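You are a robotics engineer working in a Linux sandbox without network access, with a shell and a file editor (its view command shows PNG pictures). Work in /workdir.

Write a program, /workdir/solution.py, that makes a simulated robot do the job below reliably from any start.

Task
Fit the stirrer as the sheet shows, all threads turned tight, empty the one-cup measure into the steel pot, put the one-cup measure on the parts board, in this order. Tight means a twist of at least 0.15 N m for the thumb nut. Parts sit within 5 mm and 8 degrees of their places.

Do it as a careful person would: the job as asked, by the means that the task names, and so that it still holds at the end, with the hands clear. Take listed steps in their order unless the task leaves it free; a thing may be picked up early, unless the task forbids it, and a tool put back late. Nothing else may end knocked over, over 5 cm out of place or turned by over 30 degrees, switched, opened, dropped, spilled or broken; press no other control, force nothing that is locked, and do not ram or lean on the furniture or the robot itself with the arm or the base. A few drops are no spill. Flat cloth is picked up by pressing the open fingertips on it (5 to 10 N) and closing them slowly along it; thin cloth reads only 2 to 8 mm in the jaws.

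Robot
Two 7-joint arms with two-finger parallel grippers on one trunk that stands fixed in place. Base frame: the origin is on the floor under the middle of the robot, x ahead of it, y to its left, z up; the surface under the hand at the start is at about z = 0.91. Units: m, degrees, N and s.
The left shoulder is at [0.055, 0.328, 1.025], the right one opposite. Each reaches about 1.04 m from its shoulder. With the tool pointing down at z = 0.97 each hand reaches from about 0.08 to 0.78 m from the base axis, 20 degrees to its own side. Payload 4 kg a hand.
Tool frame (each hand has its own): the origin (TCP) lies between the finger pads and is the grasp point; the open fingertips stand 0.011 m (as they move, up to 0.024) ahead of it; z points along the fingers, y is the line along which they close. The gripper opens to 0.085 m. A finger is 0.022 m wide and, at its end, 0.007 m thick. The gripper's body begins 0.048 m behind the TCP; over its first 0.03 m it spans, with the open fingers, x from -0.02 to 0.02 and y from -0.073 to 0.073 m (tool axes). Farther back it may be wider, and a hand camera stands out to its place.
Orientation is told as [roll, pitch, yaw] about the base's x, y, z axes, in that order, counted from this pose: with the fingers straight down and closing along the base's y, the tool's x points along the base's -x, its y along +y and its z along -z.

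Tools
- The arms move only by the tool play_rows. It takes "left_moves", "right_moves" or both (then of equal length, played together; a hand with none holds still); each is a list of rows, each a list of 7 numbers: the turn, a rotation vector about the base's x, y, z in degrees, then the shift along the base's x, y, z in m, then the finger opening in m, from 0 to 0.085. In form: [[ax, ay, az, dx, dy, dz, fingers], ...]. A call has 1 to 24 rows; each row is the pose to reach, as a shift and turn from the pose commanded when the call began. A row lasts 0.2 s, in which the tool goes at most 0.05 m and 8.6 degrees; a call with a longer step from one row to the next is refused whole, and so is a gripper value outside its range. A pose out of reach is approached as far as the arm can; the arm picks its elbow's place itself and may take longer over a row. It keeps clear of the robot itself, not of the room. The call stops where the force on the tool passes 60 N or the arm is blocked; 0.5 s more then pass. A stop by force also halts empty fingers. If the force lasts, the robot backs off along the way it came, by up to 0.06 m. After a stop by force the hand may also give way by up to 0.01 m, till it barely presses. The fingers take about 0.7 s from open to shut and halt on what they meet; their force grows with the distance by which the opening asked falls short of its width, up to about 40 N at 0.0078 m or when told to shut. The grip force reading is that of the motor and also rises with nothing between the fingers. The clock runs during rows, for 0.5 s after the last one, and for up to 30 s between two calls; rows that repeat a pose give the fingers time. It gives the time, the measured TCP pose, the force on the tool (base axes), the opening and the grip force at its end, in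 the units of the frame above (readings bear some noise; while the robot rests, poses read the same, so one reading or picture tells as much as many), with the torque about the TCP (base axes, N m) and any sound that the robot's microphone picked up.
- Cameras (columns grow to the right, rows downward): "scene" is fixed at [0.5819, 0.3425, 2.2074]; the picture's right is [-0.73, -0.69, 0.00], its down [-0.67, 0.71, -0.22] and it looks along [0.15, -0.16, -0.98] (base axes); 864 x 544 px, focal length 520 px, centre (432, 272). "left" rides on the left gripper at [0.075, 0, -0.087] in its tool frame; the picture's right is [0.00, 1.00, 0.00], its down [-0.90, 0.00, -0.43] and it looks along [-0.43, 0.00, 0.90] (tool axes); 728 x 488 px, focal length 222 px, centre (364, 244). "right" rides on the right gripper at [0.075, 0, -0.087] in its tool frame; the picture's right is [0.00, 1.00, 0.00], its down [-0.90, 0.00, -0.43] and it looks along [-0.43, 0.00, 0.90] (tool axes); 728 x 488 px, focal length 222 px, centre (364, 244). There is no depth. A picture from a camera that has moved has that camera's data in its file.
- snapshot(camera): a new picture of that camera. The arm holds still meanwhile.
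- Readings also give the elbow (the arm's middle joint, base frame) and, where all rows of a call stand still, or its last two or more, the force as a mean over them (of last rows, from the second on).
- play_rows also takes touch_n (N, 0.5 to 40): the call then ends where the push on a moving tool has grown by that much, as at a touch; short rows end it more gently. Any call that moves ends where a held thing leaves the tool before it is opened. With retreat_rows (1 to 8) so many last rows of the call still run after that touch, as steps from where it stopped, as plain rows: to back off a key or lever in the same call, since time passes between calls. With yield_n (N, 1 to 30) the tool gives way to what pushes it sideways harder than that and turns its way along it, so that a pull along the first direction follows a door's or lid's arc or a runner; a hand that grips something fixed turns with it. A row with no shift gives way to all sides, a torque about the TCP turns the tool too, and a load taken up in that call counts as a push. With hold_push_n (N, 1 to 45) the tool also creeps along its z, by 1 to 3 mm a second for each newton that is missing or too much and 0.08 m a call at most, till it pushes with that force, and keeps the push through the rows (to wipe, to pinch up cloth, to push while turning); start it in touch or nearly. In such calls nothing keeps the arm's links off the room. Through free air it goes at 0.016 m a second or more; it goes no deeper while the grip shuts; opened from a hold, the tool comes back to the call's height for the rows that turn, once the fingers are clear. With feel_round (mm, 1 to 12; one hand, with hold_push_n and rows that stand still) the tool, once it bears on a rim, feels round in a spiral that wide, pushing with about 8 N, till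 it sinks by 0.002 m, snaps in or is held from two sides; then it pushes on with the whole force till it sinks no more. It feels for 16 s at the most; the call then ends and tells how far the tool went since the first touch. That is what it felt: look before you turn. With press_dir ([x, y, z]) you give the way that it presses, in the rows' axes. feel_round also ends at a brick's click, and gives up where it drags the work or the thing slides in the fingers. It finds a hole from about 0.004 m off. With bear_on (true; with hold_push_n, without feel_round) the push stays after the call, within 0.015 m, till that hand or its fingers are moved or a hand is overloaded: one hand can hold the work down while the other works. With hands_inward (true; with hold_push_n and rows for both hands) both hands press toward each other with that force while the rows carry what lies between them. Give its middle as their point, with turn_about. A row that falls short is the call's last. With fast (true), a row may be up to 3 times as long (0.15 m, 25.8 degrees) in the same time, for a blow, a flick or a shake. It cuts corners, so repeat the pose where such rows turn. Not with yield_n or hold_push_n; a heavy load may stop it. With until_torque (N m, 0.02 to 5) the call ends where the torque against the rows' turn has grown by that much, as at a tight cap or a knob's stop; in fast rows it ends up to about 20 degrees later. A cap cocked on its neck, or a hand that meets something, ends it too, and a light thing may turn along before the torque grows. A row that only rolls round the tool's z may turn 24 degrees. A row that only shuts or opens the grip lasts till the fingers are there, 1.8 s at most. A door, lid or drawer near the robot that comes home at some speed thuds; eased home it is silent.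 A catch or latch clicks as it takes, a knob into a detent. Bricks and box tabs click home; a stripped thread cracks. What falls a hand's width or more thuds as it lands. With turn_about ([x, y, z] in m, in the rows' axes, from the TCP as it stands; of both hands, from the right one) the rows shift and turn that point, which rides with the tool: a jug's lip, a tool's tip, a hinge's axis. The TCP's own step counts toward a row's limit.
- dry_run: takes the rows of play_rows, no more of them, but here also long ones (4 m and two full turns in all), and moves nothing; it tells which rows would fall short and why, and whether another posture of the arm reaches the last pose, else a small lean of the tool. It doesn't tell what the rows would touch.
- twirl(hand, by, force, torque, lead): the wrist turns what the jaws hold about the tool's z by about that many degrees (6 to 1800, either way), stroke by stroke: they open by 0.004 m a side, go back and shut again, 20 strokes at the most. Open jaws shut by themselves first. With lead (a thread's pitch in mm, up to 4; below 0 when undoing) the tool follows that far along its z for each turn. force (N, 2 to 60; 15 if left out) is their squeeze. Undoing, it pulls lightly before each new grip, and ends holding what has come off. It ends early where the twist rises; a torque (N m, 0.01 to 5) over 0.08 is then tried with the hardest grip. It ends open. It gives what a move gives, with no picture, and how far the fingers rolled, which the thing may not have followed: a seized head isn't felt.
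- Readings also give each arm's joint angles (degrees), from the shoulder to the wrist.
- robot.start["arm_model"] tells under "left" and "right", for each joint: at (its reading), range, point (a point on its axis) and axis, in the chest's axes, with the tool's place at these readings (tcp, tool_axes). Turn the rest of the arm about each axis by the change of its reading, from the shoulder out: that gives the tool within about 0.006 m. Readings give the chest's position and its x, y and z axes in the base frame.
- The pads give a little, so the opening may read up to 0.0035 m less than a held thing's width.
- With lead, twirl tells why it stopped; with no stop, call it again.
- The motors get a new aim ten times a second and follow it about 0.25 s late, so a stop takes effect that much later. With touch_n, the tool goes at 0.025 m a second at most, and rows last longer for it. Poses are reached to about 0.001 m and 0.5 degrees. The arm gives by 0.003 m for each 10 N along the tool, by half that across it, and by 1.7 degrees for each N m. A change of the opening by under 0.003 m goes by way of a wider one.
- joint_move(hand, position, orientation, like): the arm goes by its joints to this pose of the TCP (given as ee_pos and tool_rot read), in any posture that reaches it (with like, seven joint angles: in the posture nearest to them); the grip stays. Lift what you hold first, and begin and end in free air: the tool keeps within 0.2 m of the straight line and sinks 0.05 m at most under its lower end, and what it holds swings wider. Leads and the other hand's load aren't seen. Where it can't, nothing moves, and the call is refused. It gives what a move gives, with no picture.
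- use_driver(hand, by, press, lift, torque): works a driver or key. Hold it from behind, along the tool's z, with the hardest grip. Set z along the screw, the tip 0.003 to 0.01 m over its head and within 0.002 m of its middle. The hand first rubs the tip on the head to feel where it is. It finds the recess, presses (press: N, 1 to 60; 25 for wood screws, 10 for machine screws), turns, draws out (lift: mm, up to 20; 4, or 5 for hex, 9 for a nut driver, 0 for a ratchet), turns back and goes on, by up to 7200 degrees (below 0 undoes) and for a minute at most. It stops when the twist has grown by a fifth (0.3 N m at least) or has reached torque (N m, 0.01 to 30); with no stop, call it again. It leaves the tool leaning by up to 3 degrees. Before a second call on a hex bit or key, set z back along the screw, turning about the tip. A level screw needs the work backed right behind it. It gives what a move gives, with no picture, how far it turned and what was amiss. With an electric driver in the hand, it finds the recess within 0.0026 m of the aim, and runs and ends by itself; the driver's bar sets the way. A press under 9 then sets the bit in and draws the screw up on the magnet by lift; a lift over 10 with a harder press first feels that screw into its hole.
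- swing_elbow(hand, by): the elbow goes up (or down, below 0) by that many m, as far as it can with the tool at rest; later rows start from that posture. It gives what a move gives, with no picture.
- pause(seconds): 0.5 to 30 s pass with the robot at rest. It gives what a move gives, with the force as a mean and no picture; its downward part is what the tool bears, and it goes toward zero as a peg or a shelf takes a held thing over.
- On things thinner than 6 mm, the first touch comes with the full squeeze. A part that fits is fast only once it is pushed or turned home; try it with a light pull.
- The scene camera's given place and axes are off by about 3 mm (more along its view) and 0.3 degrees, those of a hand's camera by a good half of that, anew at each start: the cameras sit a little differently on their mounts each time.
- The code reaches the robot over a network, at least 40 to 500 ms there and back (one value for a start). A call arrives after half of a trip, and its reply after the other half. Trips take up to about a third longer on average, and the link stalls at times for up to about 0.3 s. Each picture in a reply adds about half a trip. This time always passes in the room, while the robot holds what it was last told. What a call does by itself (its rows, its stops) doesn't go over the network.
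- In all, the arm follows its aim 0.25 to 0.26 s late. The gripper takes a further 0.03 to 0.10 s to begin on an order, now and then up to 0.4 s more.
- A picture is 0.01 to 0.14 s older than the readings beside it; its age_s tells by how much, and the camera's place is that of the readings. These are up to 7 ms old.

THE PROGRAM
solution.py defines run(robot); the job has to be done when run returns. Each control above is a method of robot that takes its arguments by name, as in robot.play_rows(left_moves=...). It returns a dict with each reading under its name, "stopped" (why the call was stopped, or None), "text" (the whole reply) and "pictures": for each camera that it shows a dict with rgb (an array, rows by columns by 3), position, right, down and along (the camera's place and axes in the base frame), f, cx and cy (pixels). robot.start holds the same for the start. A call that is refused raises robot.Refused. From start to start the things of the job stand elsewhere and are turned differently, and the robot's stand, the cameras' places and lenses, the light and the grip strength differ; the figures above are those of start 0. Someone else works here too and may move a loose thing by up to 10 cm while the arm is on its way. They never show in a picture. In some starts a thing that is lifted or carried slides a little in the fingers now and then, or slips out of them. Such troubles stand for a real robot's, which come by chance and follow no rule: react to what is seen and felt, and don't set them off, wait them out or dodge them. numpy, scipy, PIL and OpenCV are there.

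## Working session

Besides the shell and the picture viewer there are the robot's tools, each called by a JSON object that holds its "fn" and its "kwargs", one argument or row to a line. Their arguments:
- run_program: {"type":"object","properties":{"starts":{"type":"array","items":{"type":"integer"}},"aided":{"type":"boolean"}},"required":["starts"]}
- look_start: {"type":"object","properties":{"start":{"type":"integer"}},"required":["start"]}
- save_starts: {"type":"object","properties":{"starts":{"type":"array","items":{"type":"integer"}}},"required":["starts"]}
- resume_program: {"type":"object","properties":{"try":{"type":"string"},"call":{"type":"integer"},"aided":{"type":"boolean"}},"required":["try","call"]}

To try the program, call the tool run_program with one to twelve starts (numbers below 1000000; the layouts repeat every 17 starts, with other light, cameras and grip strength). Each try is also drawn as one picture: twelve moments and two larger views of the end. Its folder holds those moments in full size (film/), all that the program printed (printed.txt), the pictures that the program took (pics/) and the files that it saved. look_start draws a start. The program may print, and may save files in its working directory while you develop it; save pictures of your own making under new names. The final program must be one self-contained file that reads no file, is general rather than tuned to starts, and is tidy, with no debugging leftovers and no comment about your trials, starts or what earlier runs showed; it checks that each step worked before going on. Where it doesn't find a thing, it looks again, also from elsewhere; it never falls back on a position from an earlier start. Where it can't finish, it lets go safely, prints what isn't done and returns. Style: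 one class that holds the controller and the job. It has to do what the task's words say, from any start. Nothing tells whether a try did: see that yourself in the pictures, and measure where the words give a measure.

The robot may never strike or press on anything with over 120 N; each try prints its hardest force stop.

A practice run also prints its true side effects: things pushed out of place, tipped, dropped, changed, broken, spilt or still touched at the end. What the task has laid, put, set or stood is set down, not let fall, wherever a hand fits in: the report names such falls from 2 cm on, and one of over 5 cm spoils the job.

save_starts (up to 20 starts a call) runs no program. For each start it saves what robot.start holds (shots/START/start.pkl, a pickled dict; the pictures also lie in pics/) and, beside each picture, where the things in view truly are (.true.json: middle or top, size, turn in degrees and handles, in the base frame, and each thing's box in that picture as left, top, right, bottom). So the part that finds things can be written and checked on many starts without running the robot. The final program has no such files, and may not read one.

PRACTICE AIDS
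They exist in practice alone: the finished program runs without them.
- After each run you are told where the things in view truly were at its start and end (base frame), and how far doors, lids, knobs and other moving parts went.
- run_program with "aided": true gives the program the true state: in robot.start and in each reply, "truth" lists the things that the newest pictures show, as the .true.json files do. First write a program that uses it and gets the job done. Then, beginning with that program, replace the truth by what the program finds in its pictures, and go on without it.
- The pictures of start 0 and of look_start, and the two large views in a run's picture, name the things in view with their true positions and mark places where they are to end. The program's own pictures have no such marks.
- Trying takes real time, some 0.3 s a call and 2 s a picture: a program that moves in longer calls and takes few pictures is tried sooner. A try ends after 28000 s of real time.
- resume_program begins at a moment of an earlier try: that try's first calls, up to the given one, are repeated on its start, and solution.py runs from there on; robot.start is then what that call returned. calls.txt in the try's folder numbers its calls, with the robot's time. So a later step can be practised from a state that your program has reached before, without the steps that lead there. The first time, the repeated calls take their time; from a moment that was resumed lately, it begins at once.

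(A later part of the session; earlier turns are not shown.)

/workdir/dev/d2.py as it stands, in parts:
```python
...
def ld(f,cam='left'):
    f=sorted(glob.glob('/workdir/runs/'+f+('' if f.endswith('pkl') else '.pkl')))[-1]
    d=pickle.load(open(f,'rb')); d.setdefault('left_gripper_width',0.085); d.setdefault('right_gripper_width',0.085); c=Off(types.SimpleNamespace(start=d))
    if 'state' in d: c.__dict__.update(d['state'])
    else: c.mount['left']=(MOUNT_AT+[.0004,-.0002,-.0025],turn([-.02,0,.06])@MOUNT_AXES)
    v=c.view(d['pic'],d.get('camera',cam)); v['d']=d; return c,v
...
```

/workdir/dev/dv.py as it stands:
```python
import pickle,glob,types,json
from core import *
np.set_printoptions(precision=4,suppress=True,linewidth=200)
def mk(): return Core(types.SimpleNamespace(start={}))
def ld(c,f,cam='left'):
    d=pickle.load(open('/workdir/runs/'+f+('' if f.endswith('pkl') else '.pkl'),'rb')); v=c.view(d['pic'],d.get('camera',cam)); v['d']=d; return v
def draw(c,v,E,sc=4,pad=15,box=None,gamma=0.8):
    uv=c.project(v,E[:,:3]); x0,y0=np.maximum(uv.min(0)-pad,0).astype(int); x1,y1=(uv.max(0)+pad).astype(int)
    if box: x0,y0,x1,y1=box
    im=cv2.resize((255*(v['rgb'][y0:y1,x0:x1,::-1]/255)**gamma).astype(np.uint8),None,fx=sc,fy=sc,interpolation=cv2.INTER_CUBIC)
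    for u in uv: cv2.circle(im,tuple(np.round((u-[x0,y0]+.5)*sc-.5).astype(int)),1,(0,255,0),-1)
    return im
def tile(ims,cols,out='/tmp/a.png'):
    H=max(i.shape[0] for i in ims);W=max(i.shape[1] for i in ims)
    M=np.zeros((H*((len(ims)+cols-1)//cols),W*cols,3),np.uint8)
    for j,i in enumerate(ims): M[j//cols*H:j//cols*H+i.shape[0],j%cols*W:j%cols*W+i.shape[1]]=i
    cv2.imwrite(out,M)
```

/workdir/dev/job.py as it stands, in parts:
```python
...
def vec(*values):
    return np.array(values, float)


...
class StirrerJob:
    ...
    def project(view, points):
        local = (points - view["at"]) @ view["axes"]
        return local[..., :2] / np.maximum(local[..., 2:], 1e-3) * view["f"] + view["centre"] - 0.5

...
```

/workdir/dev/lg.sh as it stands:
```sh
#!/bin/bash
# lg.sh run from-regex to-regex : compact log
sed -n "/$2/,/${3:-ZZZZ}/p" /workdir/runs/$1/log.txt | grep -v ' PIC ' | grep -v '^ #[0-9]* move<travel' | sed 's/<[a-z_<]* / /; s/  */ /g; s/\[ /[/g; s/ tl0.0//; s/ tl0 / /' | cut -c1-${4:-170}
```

```bash
cd /workdir/dev; for r in /workdir/runs/0{3,4}*_start*; do if [ -f $r/log.txt ] && grep -q '> stem' $r/log.txt; then echo "$(basename $r) $(grep '> stem' $r/log.txt | head -2 | sed 's/.* sh\([-0-9.]*\) .*/\1/' | tr '\n' ' ') held: $(grep '> held thermometer' $r/log.txt | head -1 | tr -s ' ' | cut -c20-120) n=$(sed -n '/== fit_thermometer/,/== empty_cup/p' $r/log.txt | grep -c 'lower<feed') $(sed -n '/== fit_thermometer/,/== empty_cup/p' $r/log.txt | grep 'lower<feed' | head -1 | grep -o 'az[-0-9.]* tl[0-9.]*')"; fi; done
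```

```text
032_start104 4.00 4.40  held:  [ 0.5605 -0.0492 1.1865] y55.2 tl0.5 sc0.00 sh0.68 TRUE [ 0.558 -0.051] y-35 tl3 z1.064-1.191 n=0 
032_start109 4.30 6.40  held:  [ 0.5553 -0.0503 1.1892] y54.5 tl0.1 sc0.00 sh0.69 TRUE [ 0.554 -0.052] y-32 tl2 z1.065-1.191 n=0 
034_start0 5.40 3.60  held:  [ 0.5571 -0.0511 1.1929] y55.1 tl0.4 sc0.00 sh0.72 TRUE [ 0.555 -0.051] y-38 tl2 z1.067-1.193 n=1 az-16.2 tl50.6
035_start117 4.70 3.90  held:  [ 0.5585 -0.0504 1.1925] y54.7 tl0.3 sc0.00 sh0.76 TRUE [ 0.557 -0.05 ] y-34 tl2 z1.068-1.194 n=3 az-14.3 tl56.8
035_start118 3.80 4.50  held:  [ 0.56 -0.0495 1.1917] y54.9 tl0.6 sc0.00 sh0.71 TRUE [ 0.558 -0.05 ] y-34 tl2 z1.067-1.193 n=1 az-7.8 tl54.6
035_start120 2.10 2.80  held:  [ 0.5569 -0.0489 1.1919] y54.9 tl0.3 sc0.00 sh0.95 TRUE [ 0.555 -0.05 ] y-32 tl2 z1.066-1.192 n=4 az-8.3 tl47.2
035_start124 4.80 -5.60  held:  [ 0.5564 -0.0516 1.1908] y54.8 tl0.4 sc0.00 sh0.62 TRUE [ 0.556 -0.049] y-34 tl3 z1.068-1.195 n=1 az-4.3 tl47.5
035_start125 5.50 6.40  held:  [ 0.5578 -0.05 1.1875] y54.6 tl0.4 sc0.00 sh0.66 TRUE [ 0.556 -0.051] y-33 tl2 z1.066-1.192 n=1 az-8.4 tl49.2
035_start128 4.10 4.00  held:  [ 0.5576 -0.05 1.1879] y55.5 tl0.5 sc0.00 sh0.73 TRUE [ 0.556 -0.051] y-32 tl2 z1.066-1.192 n=1 az-7.9 tl48.2
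035_start129 3.60 3.20  held:  [ 0.5579 -0.0484 1.1902] y54.6 tl0.3 sc0.00 sh0.84 TRUE [ 0.556 -0.05 ] y-34 tl3 z1.065-1.191 n=1 az-12.0 tl48.2
035_start130 5.50 4.90  held:  [ 0.5584 -0.0497 1.1884] y54.9 tl0.1 sc0.00 sh0.78 TRUE [ 0.556 -0.05 ] y-33 tl3 z1.063-1.190 n=1 az-4.9 tl48.5
035_start131 2.50 1.80  held:  [ 0.5567 -0.0503 1.1839] y55.1 tl0.2 sc0.00 sh0.93 TRUE [ 0.554 -0.051] y-29 tl2 z1.057-1.183 n=1 az-12.0 tl47.8
035_start132 5.40 5.30  held:  [ 0.5586 -0.0503 1.1906] y55.1 tl0.3 sc0.00 sh0.74 TRUE [ 0.557 -0.05 ] y-36 tl2 z1.066-1.192 n=1 az-8.2 tl49.3
036_start119 4.60 5.30  held:  [ 0.5598 -0.0499 1.1937] y54.3 tl0.3 sc0.00 sh0.71 TRUE [ 0.558 -0.05 ] y-38 tl2 z1.071-1.197 n=1 az-15.7 tl50.3
036_start122 4.30 3.80  held:  [ 0.5572 -0.0502 1.1916] y54.4 tl0.4 sc0.00 sh0.82 TRUE [ 0.556 -0.05 ] y-34 tl2 z1.070-1.195 n=4 az-15.1 tl47.9
036_start123 2.30 4.50  held:  [ 0.5578 -0.0504 1.194 ] y54.9 tl0.5 sc0.00 sh0.58 TRUE [ 0.556 -0.051] y-31 tl2 z1.071-1.197 n=1 az-12.9 tl47.2
036_start127 1.60 2.20  held:  [ 0.5581 -0.0497 1.1927] y54.9 tl0.5 sc0.00 sh0.74 TRUE [ 0.556 -0.049] y-34 tl2 z1.071-1.196 n=1 az-19.5 tl46.9
036_start131 2.20 3.50  held:  [ 0.5597 -0.0496 1.1906] y54.7 tl0.2 sc0.00 sh0.76 TRUE [ 0.557 -0.051] y-33 tl2 z1.069-1.195 n=1 az-12.1 tl47.5
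038_start117 -0.90 0.10  held:  [ 0.5574 -0.0505 1.1933] y54.6 tl0.2 sc0.00 sh0.87 TRUE [ 0.559 -0.051] y-28 tl1 z1.070-1.195 n=1 az-14.8 tl53.7
038_start118 4.00 4.40  held:  [ 0.559 -0.0496 1.1945] y55.6 tl0.3 sc0.00 sh0.76 TRUE [ 0.557 -0.051] y-34 tl2 z1.072-1.198 n=1 az-7.7 tl54.3
038_start123 3.40 3.20  held:  [ 0.5591 -0.0493 1.1919] y54.9 tl0.7 sc0.00 sh0.71 TRUE [ 0.557 -0.049] y-32 tl2 z1.070-1.196 n=1 az-12.3 tl47.8
038_start124 1.80 5.60  held:  [ 0.5585 -0.051 1.1937] y55.0 tl0.2 sc0.00 sh0.76 TRUE [ 0.557 -0.053] y-30 tl2 z1.072-1.198 n=2 az-4.3 tl47.9
038_start128 5.00 5.40  held:  [ 0.5597 -0.049 1.1906] y54.4 tl0.4 sc0.00 sh0.71 TRUE [ 0.557 -0.051] y-32 tl3 z1.069-1.195 n=1 az-8.2 tl48.5
038_start131 2.20 4.60  held:  [ 0.5577 -0.048 1.1927] y55.3 tl0.7 sc0.00 sh0.66 TRUE [ 0.556 -0.051] y-32 tl3 z1.071-1.197 n=1 az-12.0 tl47.7
038_start133 3.60 1.60  held:  [ 0.5566 -0.0508 1.1937] y55.1 tl0.2 sc0.00 sh0.76 TRUE [ 0.555 -0.051] y-36 tl2 z1.071-1.197 n=1 az-18.8 tl49.7
041_start204 4.10 4.60  held:  [ 0.5581 -0.05 1.1965] y55.1 tl0.1 sc0.00 sh0.97 TRUE [ 0.556 -0.051] y-40 tl2 z1.071-1.196 n=1 az-15.3 tl48.3
041_start205 3.80 2.40  held:  [ 0.5585 -0.05 1.1922] y54.9 tl0.2 sc0.00 sh0.79 TRUE [ 0.557 -0.051] y-35 tl2 z1.071-1.196 n=1 az-8.2 tl48.0
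041_start206 6.00 5.80  held:  [ 0.5594 -0.049 1.1945] y55.1 tl0.5 sc0.00 sh0.68 TRUE [ 0.557 -0.05 ] y-35 tl2 z1.073-1.199 n=1 az-14.8 tl56.8
041_start207 3.70 3.80  held:  [ 0.5577 -0.0502 1.1927] y55.0 tl0.4 sc0.00 sh0.74 TRUE [ 0.556 -0.05 ] y-34 tl2 z1.071-1.197 n=1 az-15.0 tl47.8
041_start208 3.70 1.90  held:  [ 0.5587 -0.05 1.1922] y54.7 tl0.2 sc0.00 sh0.68 TRUE [ 0.557 -0.05 ] y-32 tl2 z1.070-1.196 n=1 az-12.7 tl47.9
041_start209 5.40 4.40  held:  [ 0.5598 -0.0491 1.191 ] y55.0 tl0.1 sc0.00 sh0.85 TRUE [ 0.557 -0.05 ] y-32 tl3 z1.069-1.196 n=14 az-3.9 tl48.8
041_start210 5.70 4.80  held:  [ 0.5574 -0.051 1.1957] y54.7 tl0.3 sc0.00 sh0.92 TRUE [ 0.555 -0.051] y-33 tl2 z1.070-1.196 n=1 az-8.2 tl49.0
041_start211 4.30 2.80  held:  [ 0.5567 -0.0512 1.1918] y54.9 tl0.3 sc0.00 sh0.71 TRUE [ 0.555 -0.051] y-36 tl2 z1.070-1.196 n=1 az-12.8 tl48.0
041_start212 2.40 4.80  held:  [ 0.5569 -0.0504 1.1921] y54.9 tl0.3 sc0.00 sh0.74 TRUE [ 0.556 -0.051] y-33 tl2 z1.070-1.196 n=1 az-19.9 tl47.3
041_start214 3.80 3.40  held:  [ 0.5588 -0.0484 1.1921] y55.2 tl0.2 sc0.00 sh0.82 TRUE [ 0.557 -0.05 ] y-34 tl2 z1.071-1.196 n=1 az-12.3 tl48.1
041_start215 4.80 4.80  held:  [ 0.5583 -0.0496 1.192 ] y55.3 tl0.4 sc0.00 sh0.87 TRUE [ 0.556 -0.05 ] y-33 tl2 z1.070-1.196 n=1 az-4.7 tl48.8
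048_start236 5.50 4.80  held:  [ 0.5584 -0.0486 1.195 ] y54.7 tl0.2 sc0.00 sh0.71 TRUE [ 0.556 -0.049] y-33 tl2 z1.073-1.199 n=1 az-14.2 tl56.8
048_start241 1.70 3.00  held:  [ 0.5582 -0.05 1.1921] y55.3 tl0.5 sc0.00 sh0.74 TRUE [ 0.556 -0.052] y-32 tl3 z1.070-1.196 n=1 az-15.3 tl47.0
049_start241 -5.10 -3.60  held:  [ 0.5569 -0.0494 1.1921] y54.7 tl0.3 sc0.00 sh0.87 TRUE [ 0.559 -0.05 ] y-29 tl2 z1.069-1.195 n=1 az-14.9 tl43.1
049_start243 4.90 4.40  held:  [ 0.5569 -0.0507 1.1928] y54.7 tl0.4 sc0.00 sh0.76 TRUE [ 0.555 -0.051] y-32 tl2 z1.071-1.197 n=1 az-4.8 tl48.6
049_start244 5.40 4.80  held:  [ 0.5577 -0.0497 1.1957] y55.3 tl0.3 sc0.00 sh0.97 TRUE [ 0.555 -0.051] y-29 tl2 z1.069-1.195 n=52 az-8.4 tl48.9
049_start245 5.30 4.60  held:  [ 0.5576 -0.0505 1.1924] y55.4 tl0.3 sc0.00 sh0.67 TRUE [ 0.555 -0.051] y-35 tl2 z1.071-1.197 n=1 az-13.0 tl48.9
049_start246 3.20 4.70  held:  [ 0.5583 -0.0506 1.1984] y54.6 tl0.2 sc0.00 sh0.92 TRUE [ 0.556 -0.052] y-33 tl2 z1.072-1.198 n=1 az-19.6 tl47.8
049_start247 3.00 6.20  held:  [ 0.5579 -0.0506 1.1926] y55.5 tl0.1 sc0.00 sh0.76 TRUE [ 0.556 -0.052] y-31 tl2 z1.071-1.197 n=1 az-8.0 tl47.9
049_start248 3.80 5.90  held:  [ 0.5566 -0.05 1.1914] y54.7 tl0.5 sc0.00 sh0.66 TRUE [ 0.555 -0.052] y-32 tl2 z1.070-1.195 n=1 az-12.2 tl48.5
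```

```bash
cd /workdir/runs; grep -H 'left the fingers' 0*_start*/printed.txt | sed 's/\/printed.txt:Trouble://' ; ls -d 0*_start* | wc -l; grep -l -i 'slip\|left the tool\|leaves the tool' 0*_start*/log.txt | tr '\n' ' '; ./../dev/lg.sh 049_start249 '== fit_bridge' '== fit_crank' | head -30; grep -n '#9[89] ' 049_start249/log.txt | cut -c1-400
```

```text
032_start109/printed.txt:FAILED the cup left the fingers
034_start117 the bridge left the fingers.
034_start118 the crank left the fingers.
035_start118 the cup left the fingers.
035_start122 the nut left the fingers.
035_start131 the thermometer left the fingers.
036_start123 the bridge left the fingers.
038_start117 the cup left the fingers.
043_start218/printed.txt:FAILED RuntimeError('the crank left the fingers')
046_start216/printed.txt:FAILED RuntimeError('the crank left the fingers')
047_start241 the crank left the fingers.
048_start236 the bridge left the fingers.
049_start241 the crank left the fingers.
049_start246 the crank left the fingers.
049_start249 the bridge left the fingers.
049_start249 the nut left the fingers.
130
008_start0/log.txt 034_start103/log.txt 035_start122/log.txt 035_start131/log.txt 036_start123/log.txt 038_start117/log.txt 042_start216/log.txt 043_start218/log.txt 046_start216/log.txt 048_start236/log.txt 049_start241/log.txt 049_start246/log.txt 049_start249/log.txt == fit_bridge from call 31
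 > bridge [0.6006 -0.0336 0.944 ] y91.6 sc0.79 sh0.93 TRUE [0.6 -0.034] y-88 z0.924-0.944
 > bridge [0.6 -0.0332 0.944 ] y91.6 sc0.64 sh0.83 TRUE [0.6 -0.034] y-88 z0.924-0.944
 #36 move t82 [0.6005 -0.0339 1.0604] az-88.7 tl40.0 F [0.3, -0.5, -0.1] T 0.01 w 0.0604
 #37 grasp t86 [0.5993 -0.0336 0.9538] az-88.2 tl40.0 F [0.4, 0.0, 0.2] T -0.03 w 0.0604
 > bridge [0.5999 -0.0331 0.944 ] y91.6 sc0.61 sh0.94 TRUE [0.6 -0.034] y-88 z0.924-0.944
 #39 move t88 [0.5999 -0.0326 0.9526] az-88.2 tl40.2 F [-0.3, -0.4, -0.5] T 0.03 w 0.0604
 #40 fingers t89 [0.5999 -0.0326 0.9525] az-88.2 tl40.2 F [-0.7, 0.4, 0.2] T 0.01 w 0.0339
 #41 move t90 [0.6 -0.0332 0.9835] az-88.2 tl40.2 F [-1.1, 0.2, 0.1] T 0.0 w 0.0
!! fit_bridge RuntimeError('the bridge left the fingers')
 truth:
 #42 fingers t92 [0.5999 -0.0332 0.9834] az-88.2 tl40.2 F [-0.3, 0.1, -0.4] T -0.01 w 0.0359
 #43 move t94 [0.6002 -0.0327 1.0236] az-88.2 tl40.2 F [0.1, 0.5, -0.2] T 0.03 w 0.0359
== fit_bridge from call 43
 > shaft [0.771 0.2998 1.062 ] y0.0 sc0.85 sh0.85 TRUE [0.771 0.299] y-62 z0.933-1.081
 > bridge [0.6003 -0.0367 0.944 ] y91.3 sc0.80 sh0.96 TRUE [0.599 -0.037] y-89 z0.924-0.944
 > bridge [0.5998 -0.0362 0.944 ] y91.3 sc0.64 sh0.90 TRUE [0.599 -0.037] y-89 z0.924-0.944
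 #50 move t114 [0.5998 -0.0366 1.0598] az-88.7 tl39.9 F [-0.7, -0.1, -0.1] T -0.03 w 0.0602
 #51 grasp t119 [0.5995 -0.0364 0.9522] az-88.8 tl39.9 F [-0.1, -0.7, 0.4] T 0.01 w 0.0602
 > bridge [0.5997 -0.0366 0.944 ] y91.3 sc0.62 sh0.94 TRUE [0.599 -0.037] y-89 z0.924-0.944
 #53 move t120 [0.5996 -0.0362 0.9538] az-88.7 tl40.3 F [-0.8, 0.5, -0.5] T -0.02 w 0.0602
 #54 fingers t121 [0.5996 -0.0363 0.9538] az-88.7 tl40.3 F [0.2, 0.0, -0.5] T -0.03 w 0.034
 #55 move t123 [0.6001 -0.0371 0.9839] az-88.6 tl40.3 F [-0.5, 0.2, 0.2] T 0.02 w 0.034
 > held bridge [0.7718 0.3015 1.1314] y-152.6 tl0.5 sc0.00 sh0.80 TRUE [0.771 0.301] y27 z1.111-1.132
 > pot [0.7701 0.3007 1.046 ] y0.0 sc0.00 sh0.72 TRUE [0.7696 0.3009] y-64 z0.928-1.072
 #59 move t131 [0.77 0.2993 1.1061] az27.5 tl40.7 F [0.2, -0.3, 0.0] T -0.03 w 0.034
 #60 lower t137 [0.7705 0.2988 1.0814] az27.5 tl40.7 F [0.3, 0.6, -0.8] T -0.03 w 0.034
 #61 lower t141 [0.7702 0.299 1.0658] az27.5 tl40.5 F [0.6, 0.8, 0.7] T -0.01 w 0.034 stopped in row 19 TOUCH
 #62 fingers t142 [0.7702 0.2989 1.0658] az27.5 tl40.5 F [-0.1, -0.2, -0.1] T 0.0 w 0.0603
 #63 move t144 [0.7706 0.2991 1.1163] az27.5 tl40.5 F [-0.1, 0.7, -0.2] T 0.02 w 0.0603
143: #98 move<rise<pick<start_nut  t208 [ 0.4936 -0.0527  0.9774] az-70.0 tl40.2 F [-0.2, -0.9, 0.7] T 0.01 w 0.0252
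144: #99 move<travel<hover<start_nut  t212 [0.5954 0.1093 1.1557] az-27.4 tl40.0 F [0.7, 0.3, -0.4] T -0.08 w 0.0 heard: thud stopped in row 21 the held thing left the tool; the commanded pose is now the measured one
```

```bash
cd /workdir/dev; cat > t20.py <<'E'
from d2 import *
ims=[]
for f,n in (('049_start249/p092','up'),('049_start249/p095','up'),('049_start249/p107','side'),('049_start249/p111','side'),('049_start249/p121','side'),('049_start249/p125','side')):
    try: c,v=ld(f)
    except Exception as e: print(f,e); continue
    p=vec(.495,-.06,.926) if n=='up' else vec(.697,.001,.9225)
    u=c.project(v,p[None])[0].astype(int)
    im=v['rgb'][max(u[1]-45,0):u[1]+45,u[0]-45:u[0]+45,::-1]
    ims.append(cv2.resize((255*(im/255)**0.6).astype(np.uint8),(450,450),interpolation=cv2.INTER_CUBIC))
cv2.imwrite('/workdir/dev/o.png',np.vstack([np.hstack(ims[:3]),np.hstack(ims[3:])]))
E
python t20.py; ls /workdir/runs/049_start249/ | tr '\n' ' '
```

```text
calls.txt film film.png log.txt p005.pkl p007.pkl p008.pkl p009.pkl p011.pkl p013.pkl p015.pkl p018.pkl p023.pkl p031.pkl p033.pkl p035.pkl p038.pkl p045.pkl p047.pkl p049.pkl p052.pkl p058.pkl p065.pkl p067.pkl p069.pkl p072.pkl p078.pkl p088.pkl p090.pkl p092.pkl p095.pkl p103.pkl p105.pkl p107.pkl p111.pkl p117.pkl p119.pkl p121.pkl p125.pkl p131.pkl p147.pkl p154.pkl p161.pkl p168.pkl pics printed.txt solution.py state_fit_bridge_31.pkl state_fit_bridge_43.pkl state_fit_crank_63.pkl state_fit_paddle_11.pkl state_prepare_0.pkl state_start_nut_101.pkl state_start_nut_115.pkl state_start_nut_86.pkl 
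```

View /workdir/dev/o.png

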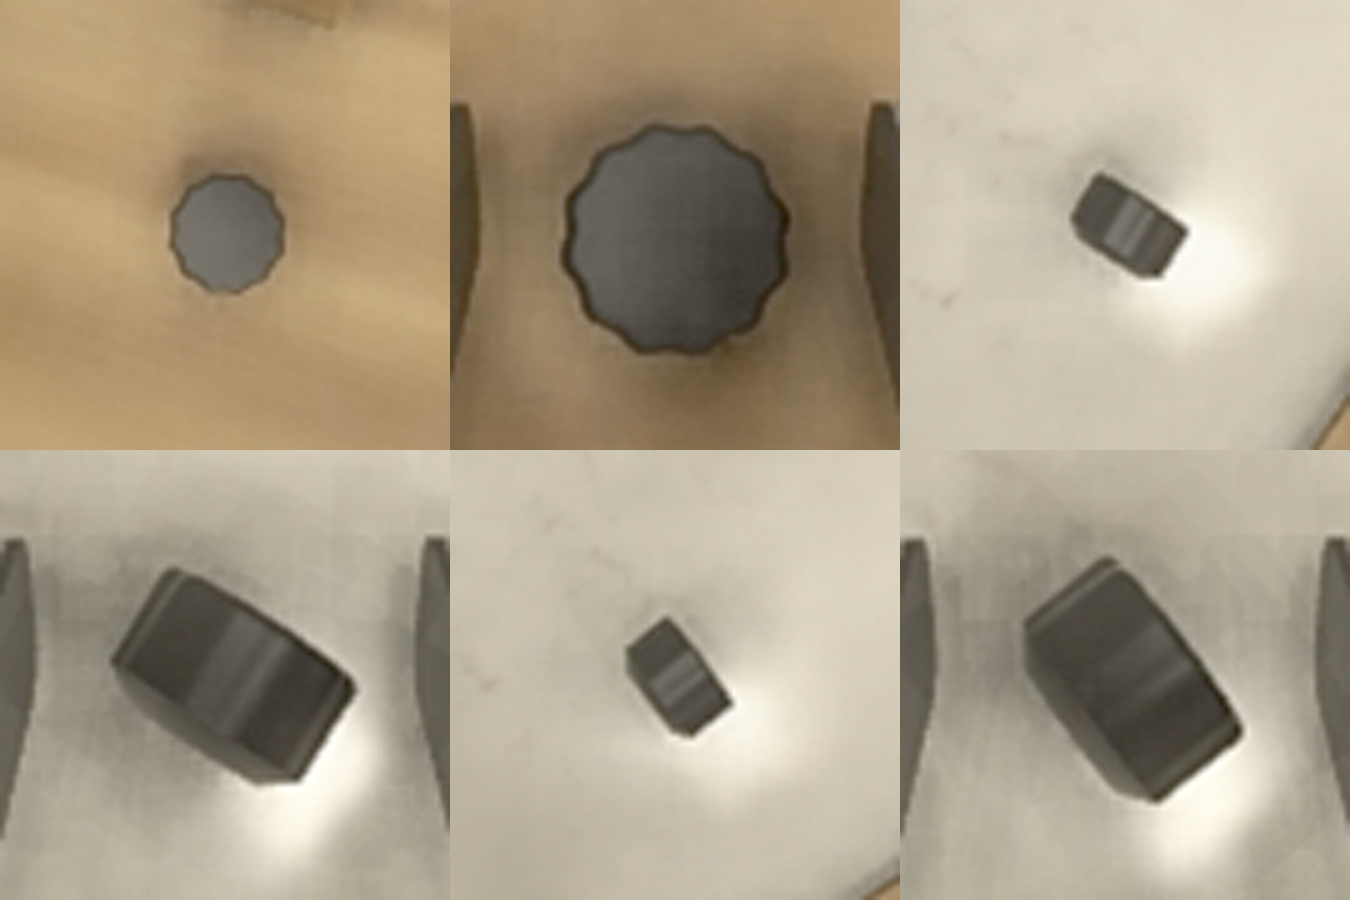

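```bash
cd /workdir/runs; for r in 034_start117 034_start118 035_start118 035_start122 035_start131 036_start123 038_start117 032_start109 048_start236 049_start241 049_start246; do echo "--- $r: $(tail -1 $r/printed.txt | cut -c1-80)"; grep -B2 -m1 'left the fingers' $r/log.txt | head -2 | sed 's/  */ /g' | cut -c1-150; done
```

```text
--- 034_start117: KeyError: 'dev time limit'
 #48 fingers<close_on<grasp<pick t113 [ 0.6384 -0.227 0.9531] az-88.2 tl50.1 F [1.2, 0.3, 0.2] T 0.0 w 0.034
 #49 move<rise<pick<fit_bridge t115 [ 0.6387 -0.2275 0.9829] az-88.3 tl50.1 F [-0.1, 0.6, 0.0] T -0.01 w 0.0
--- 034_start118: Not done: put the crank on; start the thumb nut; run the nut down; tighten the n
 #63 fingers<close_on<grasp<pick t129 [ 0.5005 -0.1184 0.9613] az8.3 tl51.9 F [-1.6, -0.1, -0.5] T 0.01 w 0.0224
 #64 move<rise<pick<fit_crank t131 [ 0.5007 -0.1194 0.9919] az8.3 tl51.9 F [0.2, 0.7, 1.1] T -0.01 w 0.0
--- 035_start118: Done.
 #278 move<travel<put_cup t602 [0.5258 0.0249 1.0388] az-64.6 tl56.3 F [-1.1, 0.0, -1.1] T 0.01 w 0.0181
 #279 move<travel<put_cup t604 [0.5253 0.0266 0.9949] az-64.6 tl56.3 F [-0.1, -0.3, 0.1] T -0.01 w 0.0
--- 035_start122: TypeError: 'NoneType' object is not subscriptable
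--- 035_start131: Not done: put the thermometer in; empty the measure into the pot; put the measur
 #243 lower<feed<fit_thermometer t512 [0.787 0.2379 1.1827] az-12.0 tl47.8 F [-1.0, 0.7, -1.4] T 0.01 w 0.0369
 #244 lower<fit_thermometer t515 [0.7879 0.2377 1.1341] az-12.0 tl47.6 F [0.5, 0.2, 0.3] T 0.02 w 0.0 stopped in row 12 the held thing left the tool; 
--- 036_start123: Done.
 #41 fingers<close_on<close_on<grasp t96 [ 0.4943 -0.1789 0.954 ] az-86.3 tl39.9 F [-1.2, -0.3, -0.8] T -0.02 w 0.0343
 #42 rise<pick<pick<fit_bridge t98 [ 0.4929 -0.1784 0.9841] az-86.3 tl40.0 F [0.3, -0.2, 0.7] T 0.0 w 0.0001 stopped in row 6 the held thing left the 
--- 038_start117: Not done: put the measure on the parts board.
== put_cup from call 282
 #283 move<travel<spot<seek t689 [ 0.5085 -0.0887 1.2099] az-6.7 tl39.8 F [-1.0, -1.5, -0.1] T 0.09 w 0.0 heard: thud stopped in row 18 the held thing
--- 032_start109: FAILED the cup left the fingers
 #214 move<travel<put_cup t588 [0.3758 0.0679 1.0331] az-65.2 tl54.9 F [-0.1, 0.4, -0.9] T 0.01 w 0.0181
 #215 move<travel<put_cup t590 [0.3753 0.0671 0.9877] az-65.2 tl54.9 F [-0.1, -0.8, 0.7] T 0.02 w 0.0001
--- 048_start236: Done.
 #41 fingers<close_on<grasp<pick t93 [ 0.6377 -0.228 0.9529] az-87.9 tl49.8 F [0.6, 0.1, 0.3] T -0.03 w 0.0338
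 #42 move<rise<pick<fit_bridge t95 [ 0.6385 -0.2286 0.9822] az-87.9 tl49.8 F [-0.7, -0.2, -0.3] T -0.03 w 0.0001 stopped in row 6 the held thing left 
--- 049_start241: Done.
 #107 fingers<close_on<grasp<pick t260 [ 0.4622 -0.1849 0.9614] az9.4 tl52.2 F [-0.6, 0.3, 1.2] T 0.0 w 0.0228
 #108 move<rise<pick<fit_crank t263 [ 0.4617 -0.1853 0.9907] az9.4 tl52.2 F [-0.3, 0.0, 1.2] T -0.04 w 0.0 stopped in row 6 the held thing left the to
--- 049_start246: Done.
 #64 move<rise<pick<fit_crank t142 [ 0.4002 -0.2699 0.9918] az8.9 tl48.0 F [0.1, 0.1, -1.0] T -0.01 w 0.0237
 #65 move<travel<hover<fit_crank t144 [ 0.4009 -0.2679 1.1276] az9.0 tl48.2 F [-0.4, 0.3, 1.8] T -0.04 w 0.0 stopped in row 9 the held thing left the 
```

```bash
cd /workdir/dev; ./lg.sh 049_start243 '== put_cup' | cut -c1-150 | sed 's/ J \[.*\]//' | head -48; ./lg.sh 049_start241 '== fit_paddle' '== fit_bridge' | grep -E 'held|lower|!!|fingers|shaft' | cut -c1-150
```

```text
== put_cup from call 277
 #278 move t668 [0.491 0.3194 1.0449] az-48.2 tl41.7 F [-0.3, 0.4, -1.1] T 0.03 w 0.0179
 #279 move t670 [0.4914 0.3193 1.0252] az-71.3 tl55.1 F [0.2, 0.0, 0.4] T 0.01 w 0.0179
 #280 lower t672 [0.4916 0.3194 1.0013] az-71.3 tl55.0 F [-0.6, 0.1, 0.2] T -0.01 w 0.0179 stopped in row 7 TOUCH
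 #281 move t673 [0.4914 0.319 1.0231] az-71.3 tl55.0 F [0.1, -0.2, -0.3] T -0.02 w 0.0179
 > board [0.4733 0.0373 0.918 ] y93.2 sc0.90 sh0.94 TRUE [0.477 0.037] y-86 z0.910-0.968
 #283 move t676 [0.4484 0.151 1.0232] az-71.3 tl55.0 F [-0.6, 0.1, 0.0] T -0.02 w 0.0179
 #284 lower t682 [0.4491 0.1515 0.9993] az-71.3 tl55.2 F [-0.5, 1.2, 1.6] T 0.03 w 0.0179
 #285 lower t685 [0.4488 0.1517 0.988 ] az-71.2 tl55.2 F [-0.2, 0.2, 0.9] T 0.04 w 0.0179
!! put_cup RuntimeError('the cup does not stand on the board')
 truth: 
 pot TRUE [0.7206 0.2999] y-64 z0.928-1.072 
 paddle TRUE [0.722 0.298] y-60 z0.933-1.081 
 bridge TRUE [0.723 0.298] y26 z1.036-1.056 
 crank TRUE [0.745 0.2581] y-61 z1.063-1.107 
 nut TRUE [0.722 0.298] y5 z1.071-1.087 
 thermometer TRUE [0.795 0.333] y-36 z0.952-1.076 
 cup TRUE [0.4702 0.0899] y109 tl9 z0.917-0.995
 #286 move t687 [0.4487 0.1514 1.0282] az-71.3 tl55.0 F [-0.5, 0.3, -0.4] T 0.03 w 0.0179
== put_cup from call 286
 #287 move t692 [0.4924 0.3188 1.1303] az14.2 tl42.0 F [0.3, -0.3, 0.4] T 0.01 w 0.0179
 #288 move t697 [0.4916 0.3186 1.0244] az-71.8 tl54.9 F [0.1, -0.3, -0.9] T 0.01 w 0.0179
 #289 lower t700 [0.492 0.3196 0.9752] az-71.7 tl55.1 F [0.5, 1.1, 1.5] T 0.04 w 0.0179
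 #290 lower t705 [0.4915 0.3198 0.9515] az-71.6 tl55.1 F [-0.3, 1.9, 1.0] T 0.04 w 0.0179
 #291 lower t707 [0.4919 0.3199 0.9458] az-71.6 tl55.1 F [0.3, 0.5, 2.7] T 0.06 w 0.0179
 #292 move t708 [0.4914 0.319 0.9666] az-71.7 tl55.0 F [0.3, 0.5, -0.1] T 0.0 w 0.0179
 > board [0.4733 0.0372 0.918 ] y93.2 sc0.89 sh0.94 TRUE [0.477 0.037] y-86 z0.910-0.968
 #294 move t712 [0.4492 0.1523 0.9671] az-71.8 tl55.0 F [0.7, 1.3, -0.9] T -0.03 w 0.0179
 #295 lower t716 [0.4489 0.152 0.9533] az-71.8 tl54.9 F [-0.3, 0.3, -0.4] T 0.0 w 0.0179 stopped in row 16 TOUCH
 #296 fingers t717 [0.449 0.1521 0.9533] az-71.8 tl55.0 F [0.0, -0.1, 0.0] T 0.01 w 0.0454
 #297 move t719 [0.4495 0.1525 1.0036] az-71.8 tl55.0 F [0.0, 0.2, -0.1] T 0.01 w 0.0454
 #298 move t721 [0.4493 0.1512 1.1032] az-72.0 tl35.1 F [0.0, -0.2, -0.8] T 0.01 w 0.0853
 > cup [0.4718 0.0728 0.97 ] y110.9 sc0.86 sh0.76 TRUE [0.4719 0.0721] y110 z0.918-0.970
 > board [0.4733 0.0374 0.918 ] y93.2 sc0.79 sh0.94 TRUE [0.477 0.037] y-86 z0.910-0.968
 truth: 
 pot TRUE [0.7206 0.2999] y-64 z0.928-1.072 
 paddle TRUE [0.722 0.298] y-60 z0.933-1.081 
 bridge TRUE [0.723 0.298] y26 z1.036-1.056 
 crank TRUE [0.745 0.2581] y-61 z1.063-1.107 
 nut TRUE [0.722 0.298] y5 z1.071-1.087 
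 thermometer TRUE [0.795 0.333] y-36 z0.952-1.076 
 cup TRUE [0.4719 0.0721] y110 z0.918-0.970
 #20 fingers t51 [0.5125 -0.0228 1.0199] az5.2 tl40.3 F [-0.2, -0.2, -0.2] T 0.01 w 0.0125
 > held paddle [0.7704 0.1539 1.0911] y28.3 tl1.3 sc0.00 sh0.58 TRUE [0.77 0.151] y-60 z1.075-1.225
 #26 lower t67 [0.7704 0.1508 1.0751] az-14.9 tl41.1 F [-0.4, -0.6, -0.9] T -0.01 w 0.0125
 #27 lower t69 [0.7698 0.1504 1.0518] az-14.9 tl41.1 F [-0.7, -0.8, 3.1] T -0.02 w 0.0125
 #28 lower t71 [0.7698 0.1511 1.0516] az-14.9 tl40.9 F [0.1, 0.3, 1.2] T 0.02 w 0.0125 stopped in row 5 TOUCH
!! fit_paddle RuntimeError("the paddle did not reach the pot's floor")
 #32 lower t85 [0.512 -0.0235 1.0353] az5.2 tl40.4 F [-0.7, 0.4, -0.1] T -0.01 w 0.0125 stopped in row 18 TOUCH
 #33 fingers t86 [0.5123 -0.0225 1.0353] az5.2 tl40.4 F [0.0, 0.7, 0.3] T 0.03 w 0.0497
 #43 fingers t105 [0.5124 -0.0233 1.0204] az8.1 tl40.0 F [1.0, 0.3, -0.9] T 0.04 w 0.0126
 > held paddle [0.7711 0.1533 1.0907] y30.4 tl0.8 sc0.00 sh0.42 TRUE [0.77 0.151] y-58 tl1 z1.054-1.204
 #49 lower t121 [0.7709 0.1497 1.0752] az-13.9 tl40.0 F [-0.6, 0.0, -0.6] T 0.04 w 0.0126
 #50 lower t123 [0.7706 0.1502 1.0748] az-14.0 tl40.2 F [0.1, 1.4, 0.0] T 0.02 w 0.0126 stopped in row 3 TOUCH
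!! fit_paddle RuntimeError("the paddle did not reach the pot's floor")
 #54 lower t135 [0.5122 -0.0236 1.0601] az8.3 tl39.8 F [0.0, -0.5, -0.2] T -0.03 w 0.0126 stopped in row 13 TOUCH
 #55 fingers t137 [0.5122 -0.0237 1.0601] az8.3 tl39.8 F [0.2, -0.1, -0.1] T 0.0 w 0.0499
 #65 fingers t156 [0.5112 -0.0235 1.0205] az9.9 tl39.9 F [-0.1, 0.8, 0.6] T 0.03 w 0.0126
 > held paddle [0.7703 0.1512 1.0904] y27.0 tl0.1 sc0.00 sh0.87 TRUE [0.77 0.15] y-63 z1.090-1.239
 #71 lower t172 [0.7701 0.1496 1.0756] az-15.8 tl39.9 F [-0.3, 0.6, -1.5] T 0.02 w 0.0126
 #72 lower t174 [0.7708 0.1497 1.0505] az-15.8 tl39.9 F [0.3, 0.2, -0.8] T 0.0 w 0.0126
 #73 lower t179 [0.7706 0.1496 1.0355] az-15.7 tl39.9 F [0.0, 0.2, 0.3] T 0.03 w 0.0126 stopped in row 19 TOUCH
 #74 fingers t180 [0.7706 0.1496 1.0354] az-15.7 tl39.9 F [0.4, -0.5, 0.9] T 0.0 w 0.05
 > shaft [0.7703 0.1503 1.062 ] y0.0 sc0.77 sh0.83 TRUE [0.77 0.15] y-62 z0.933-1.081
```

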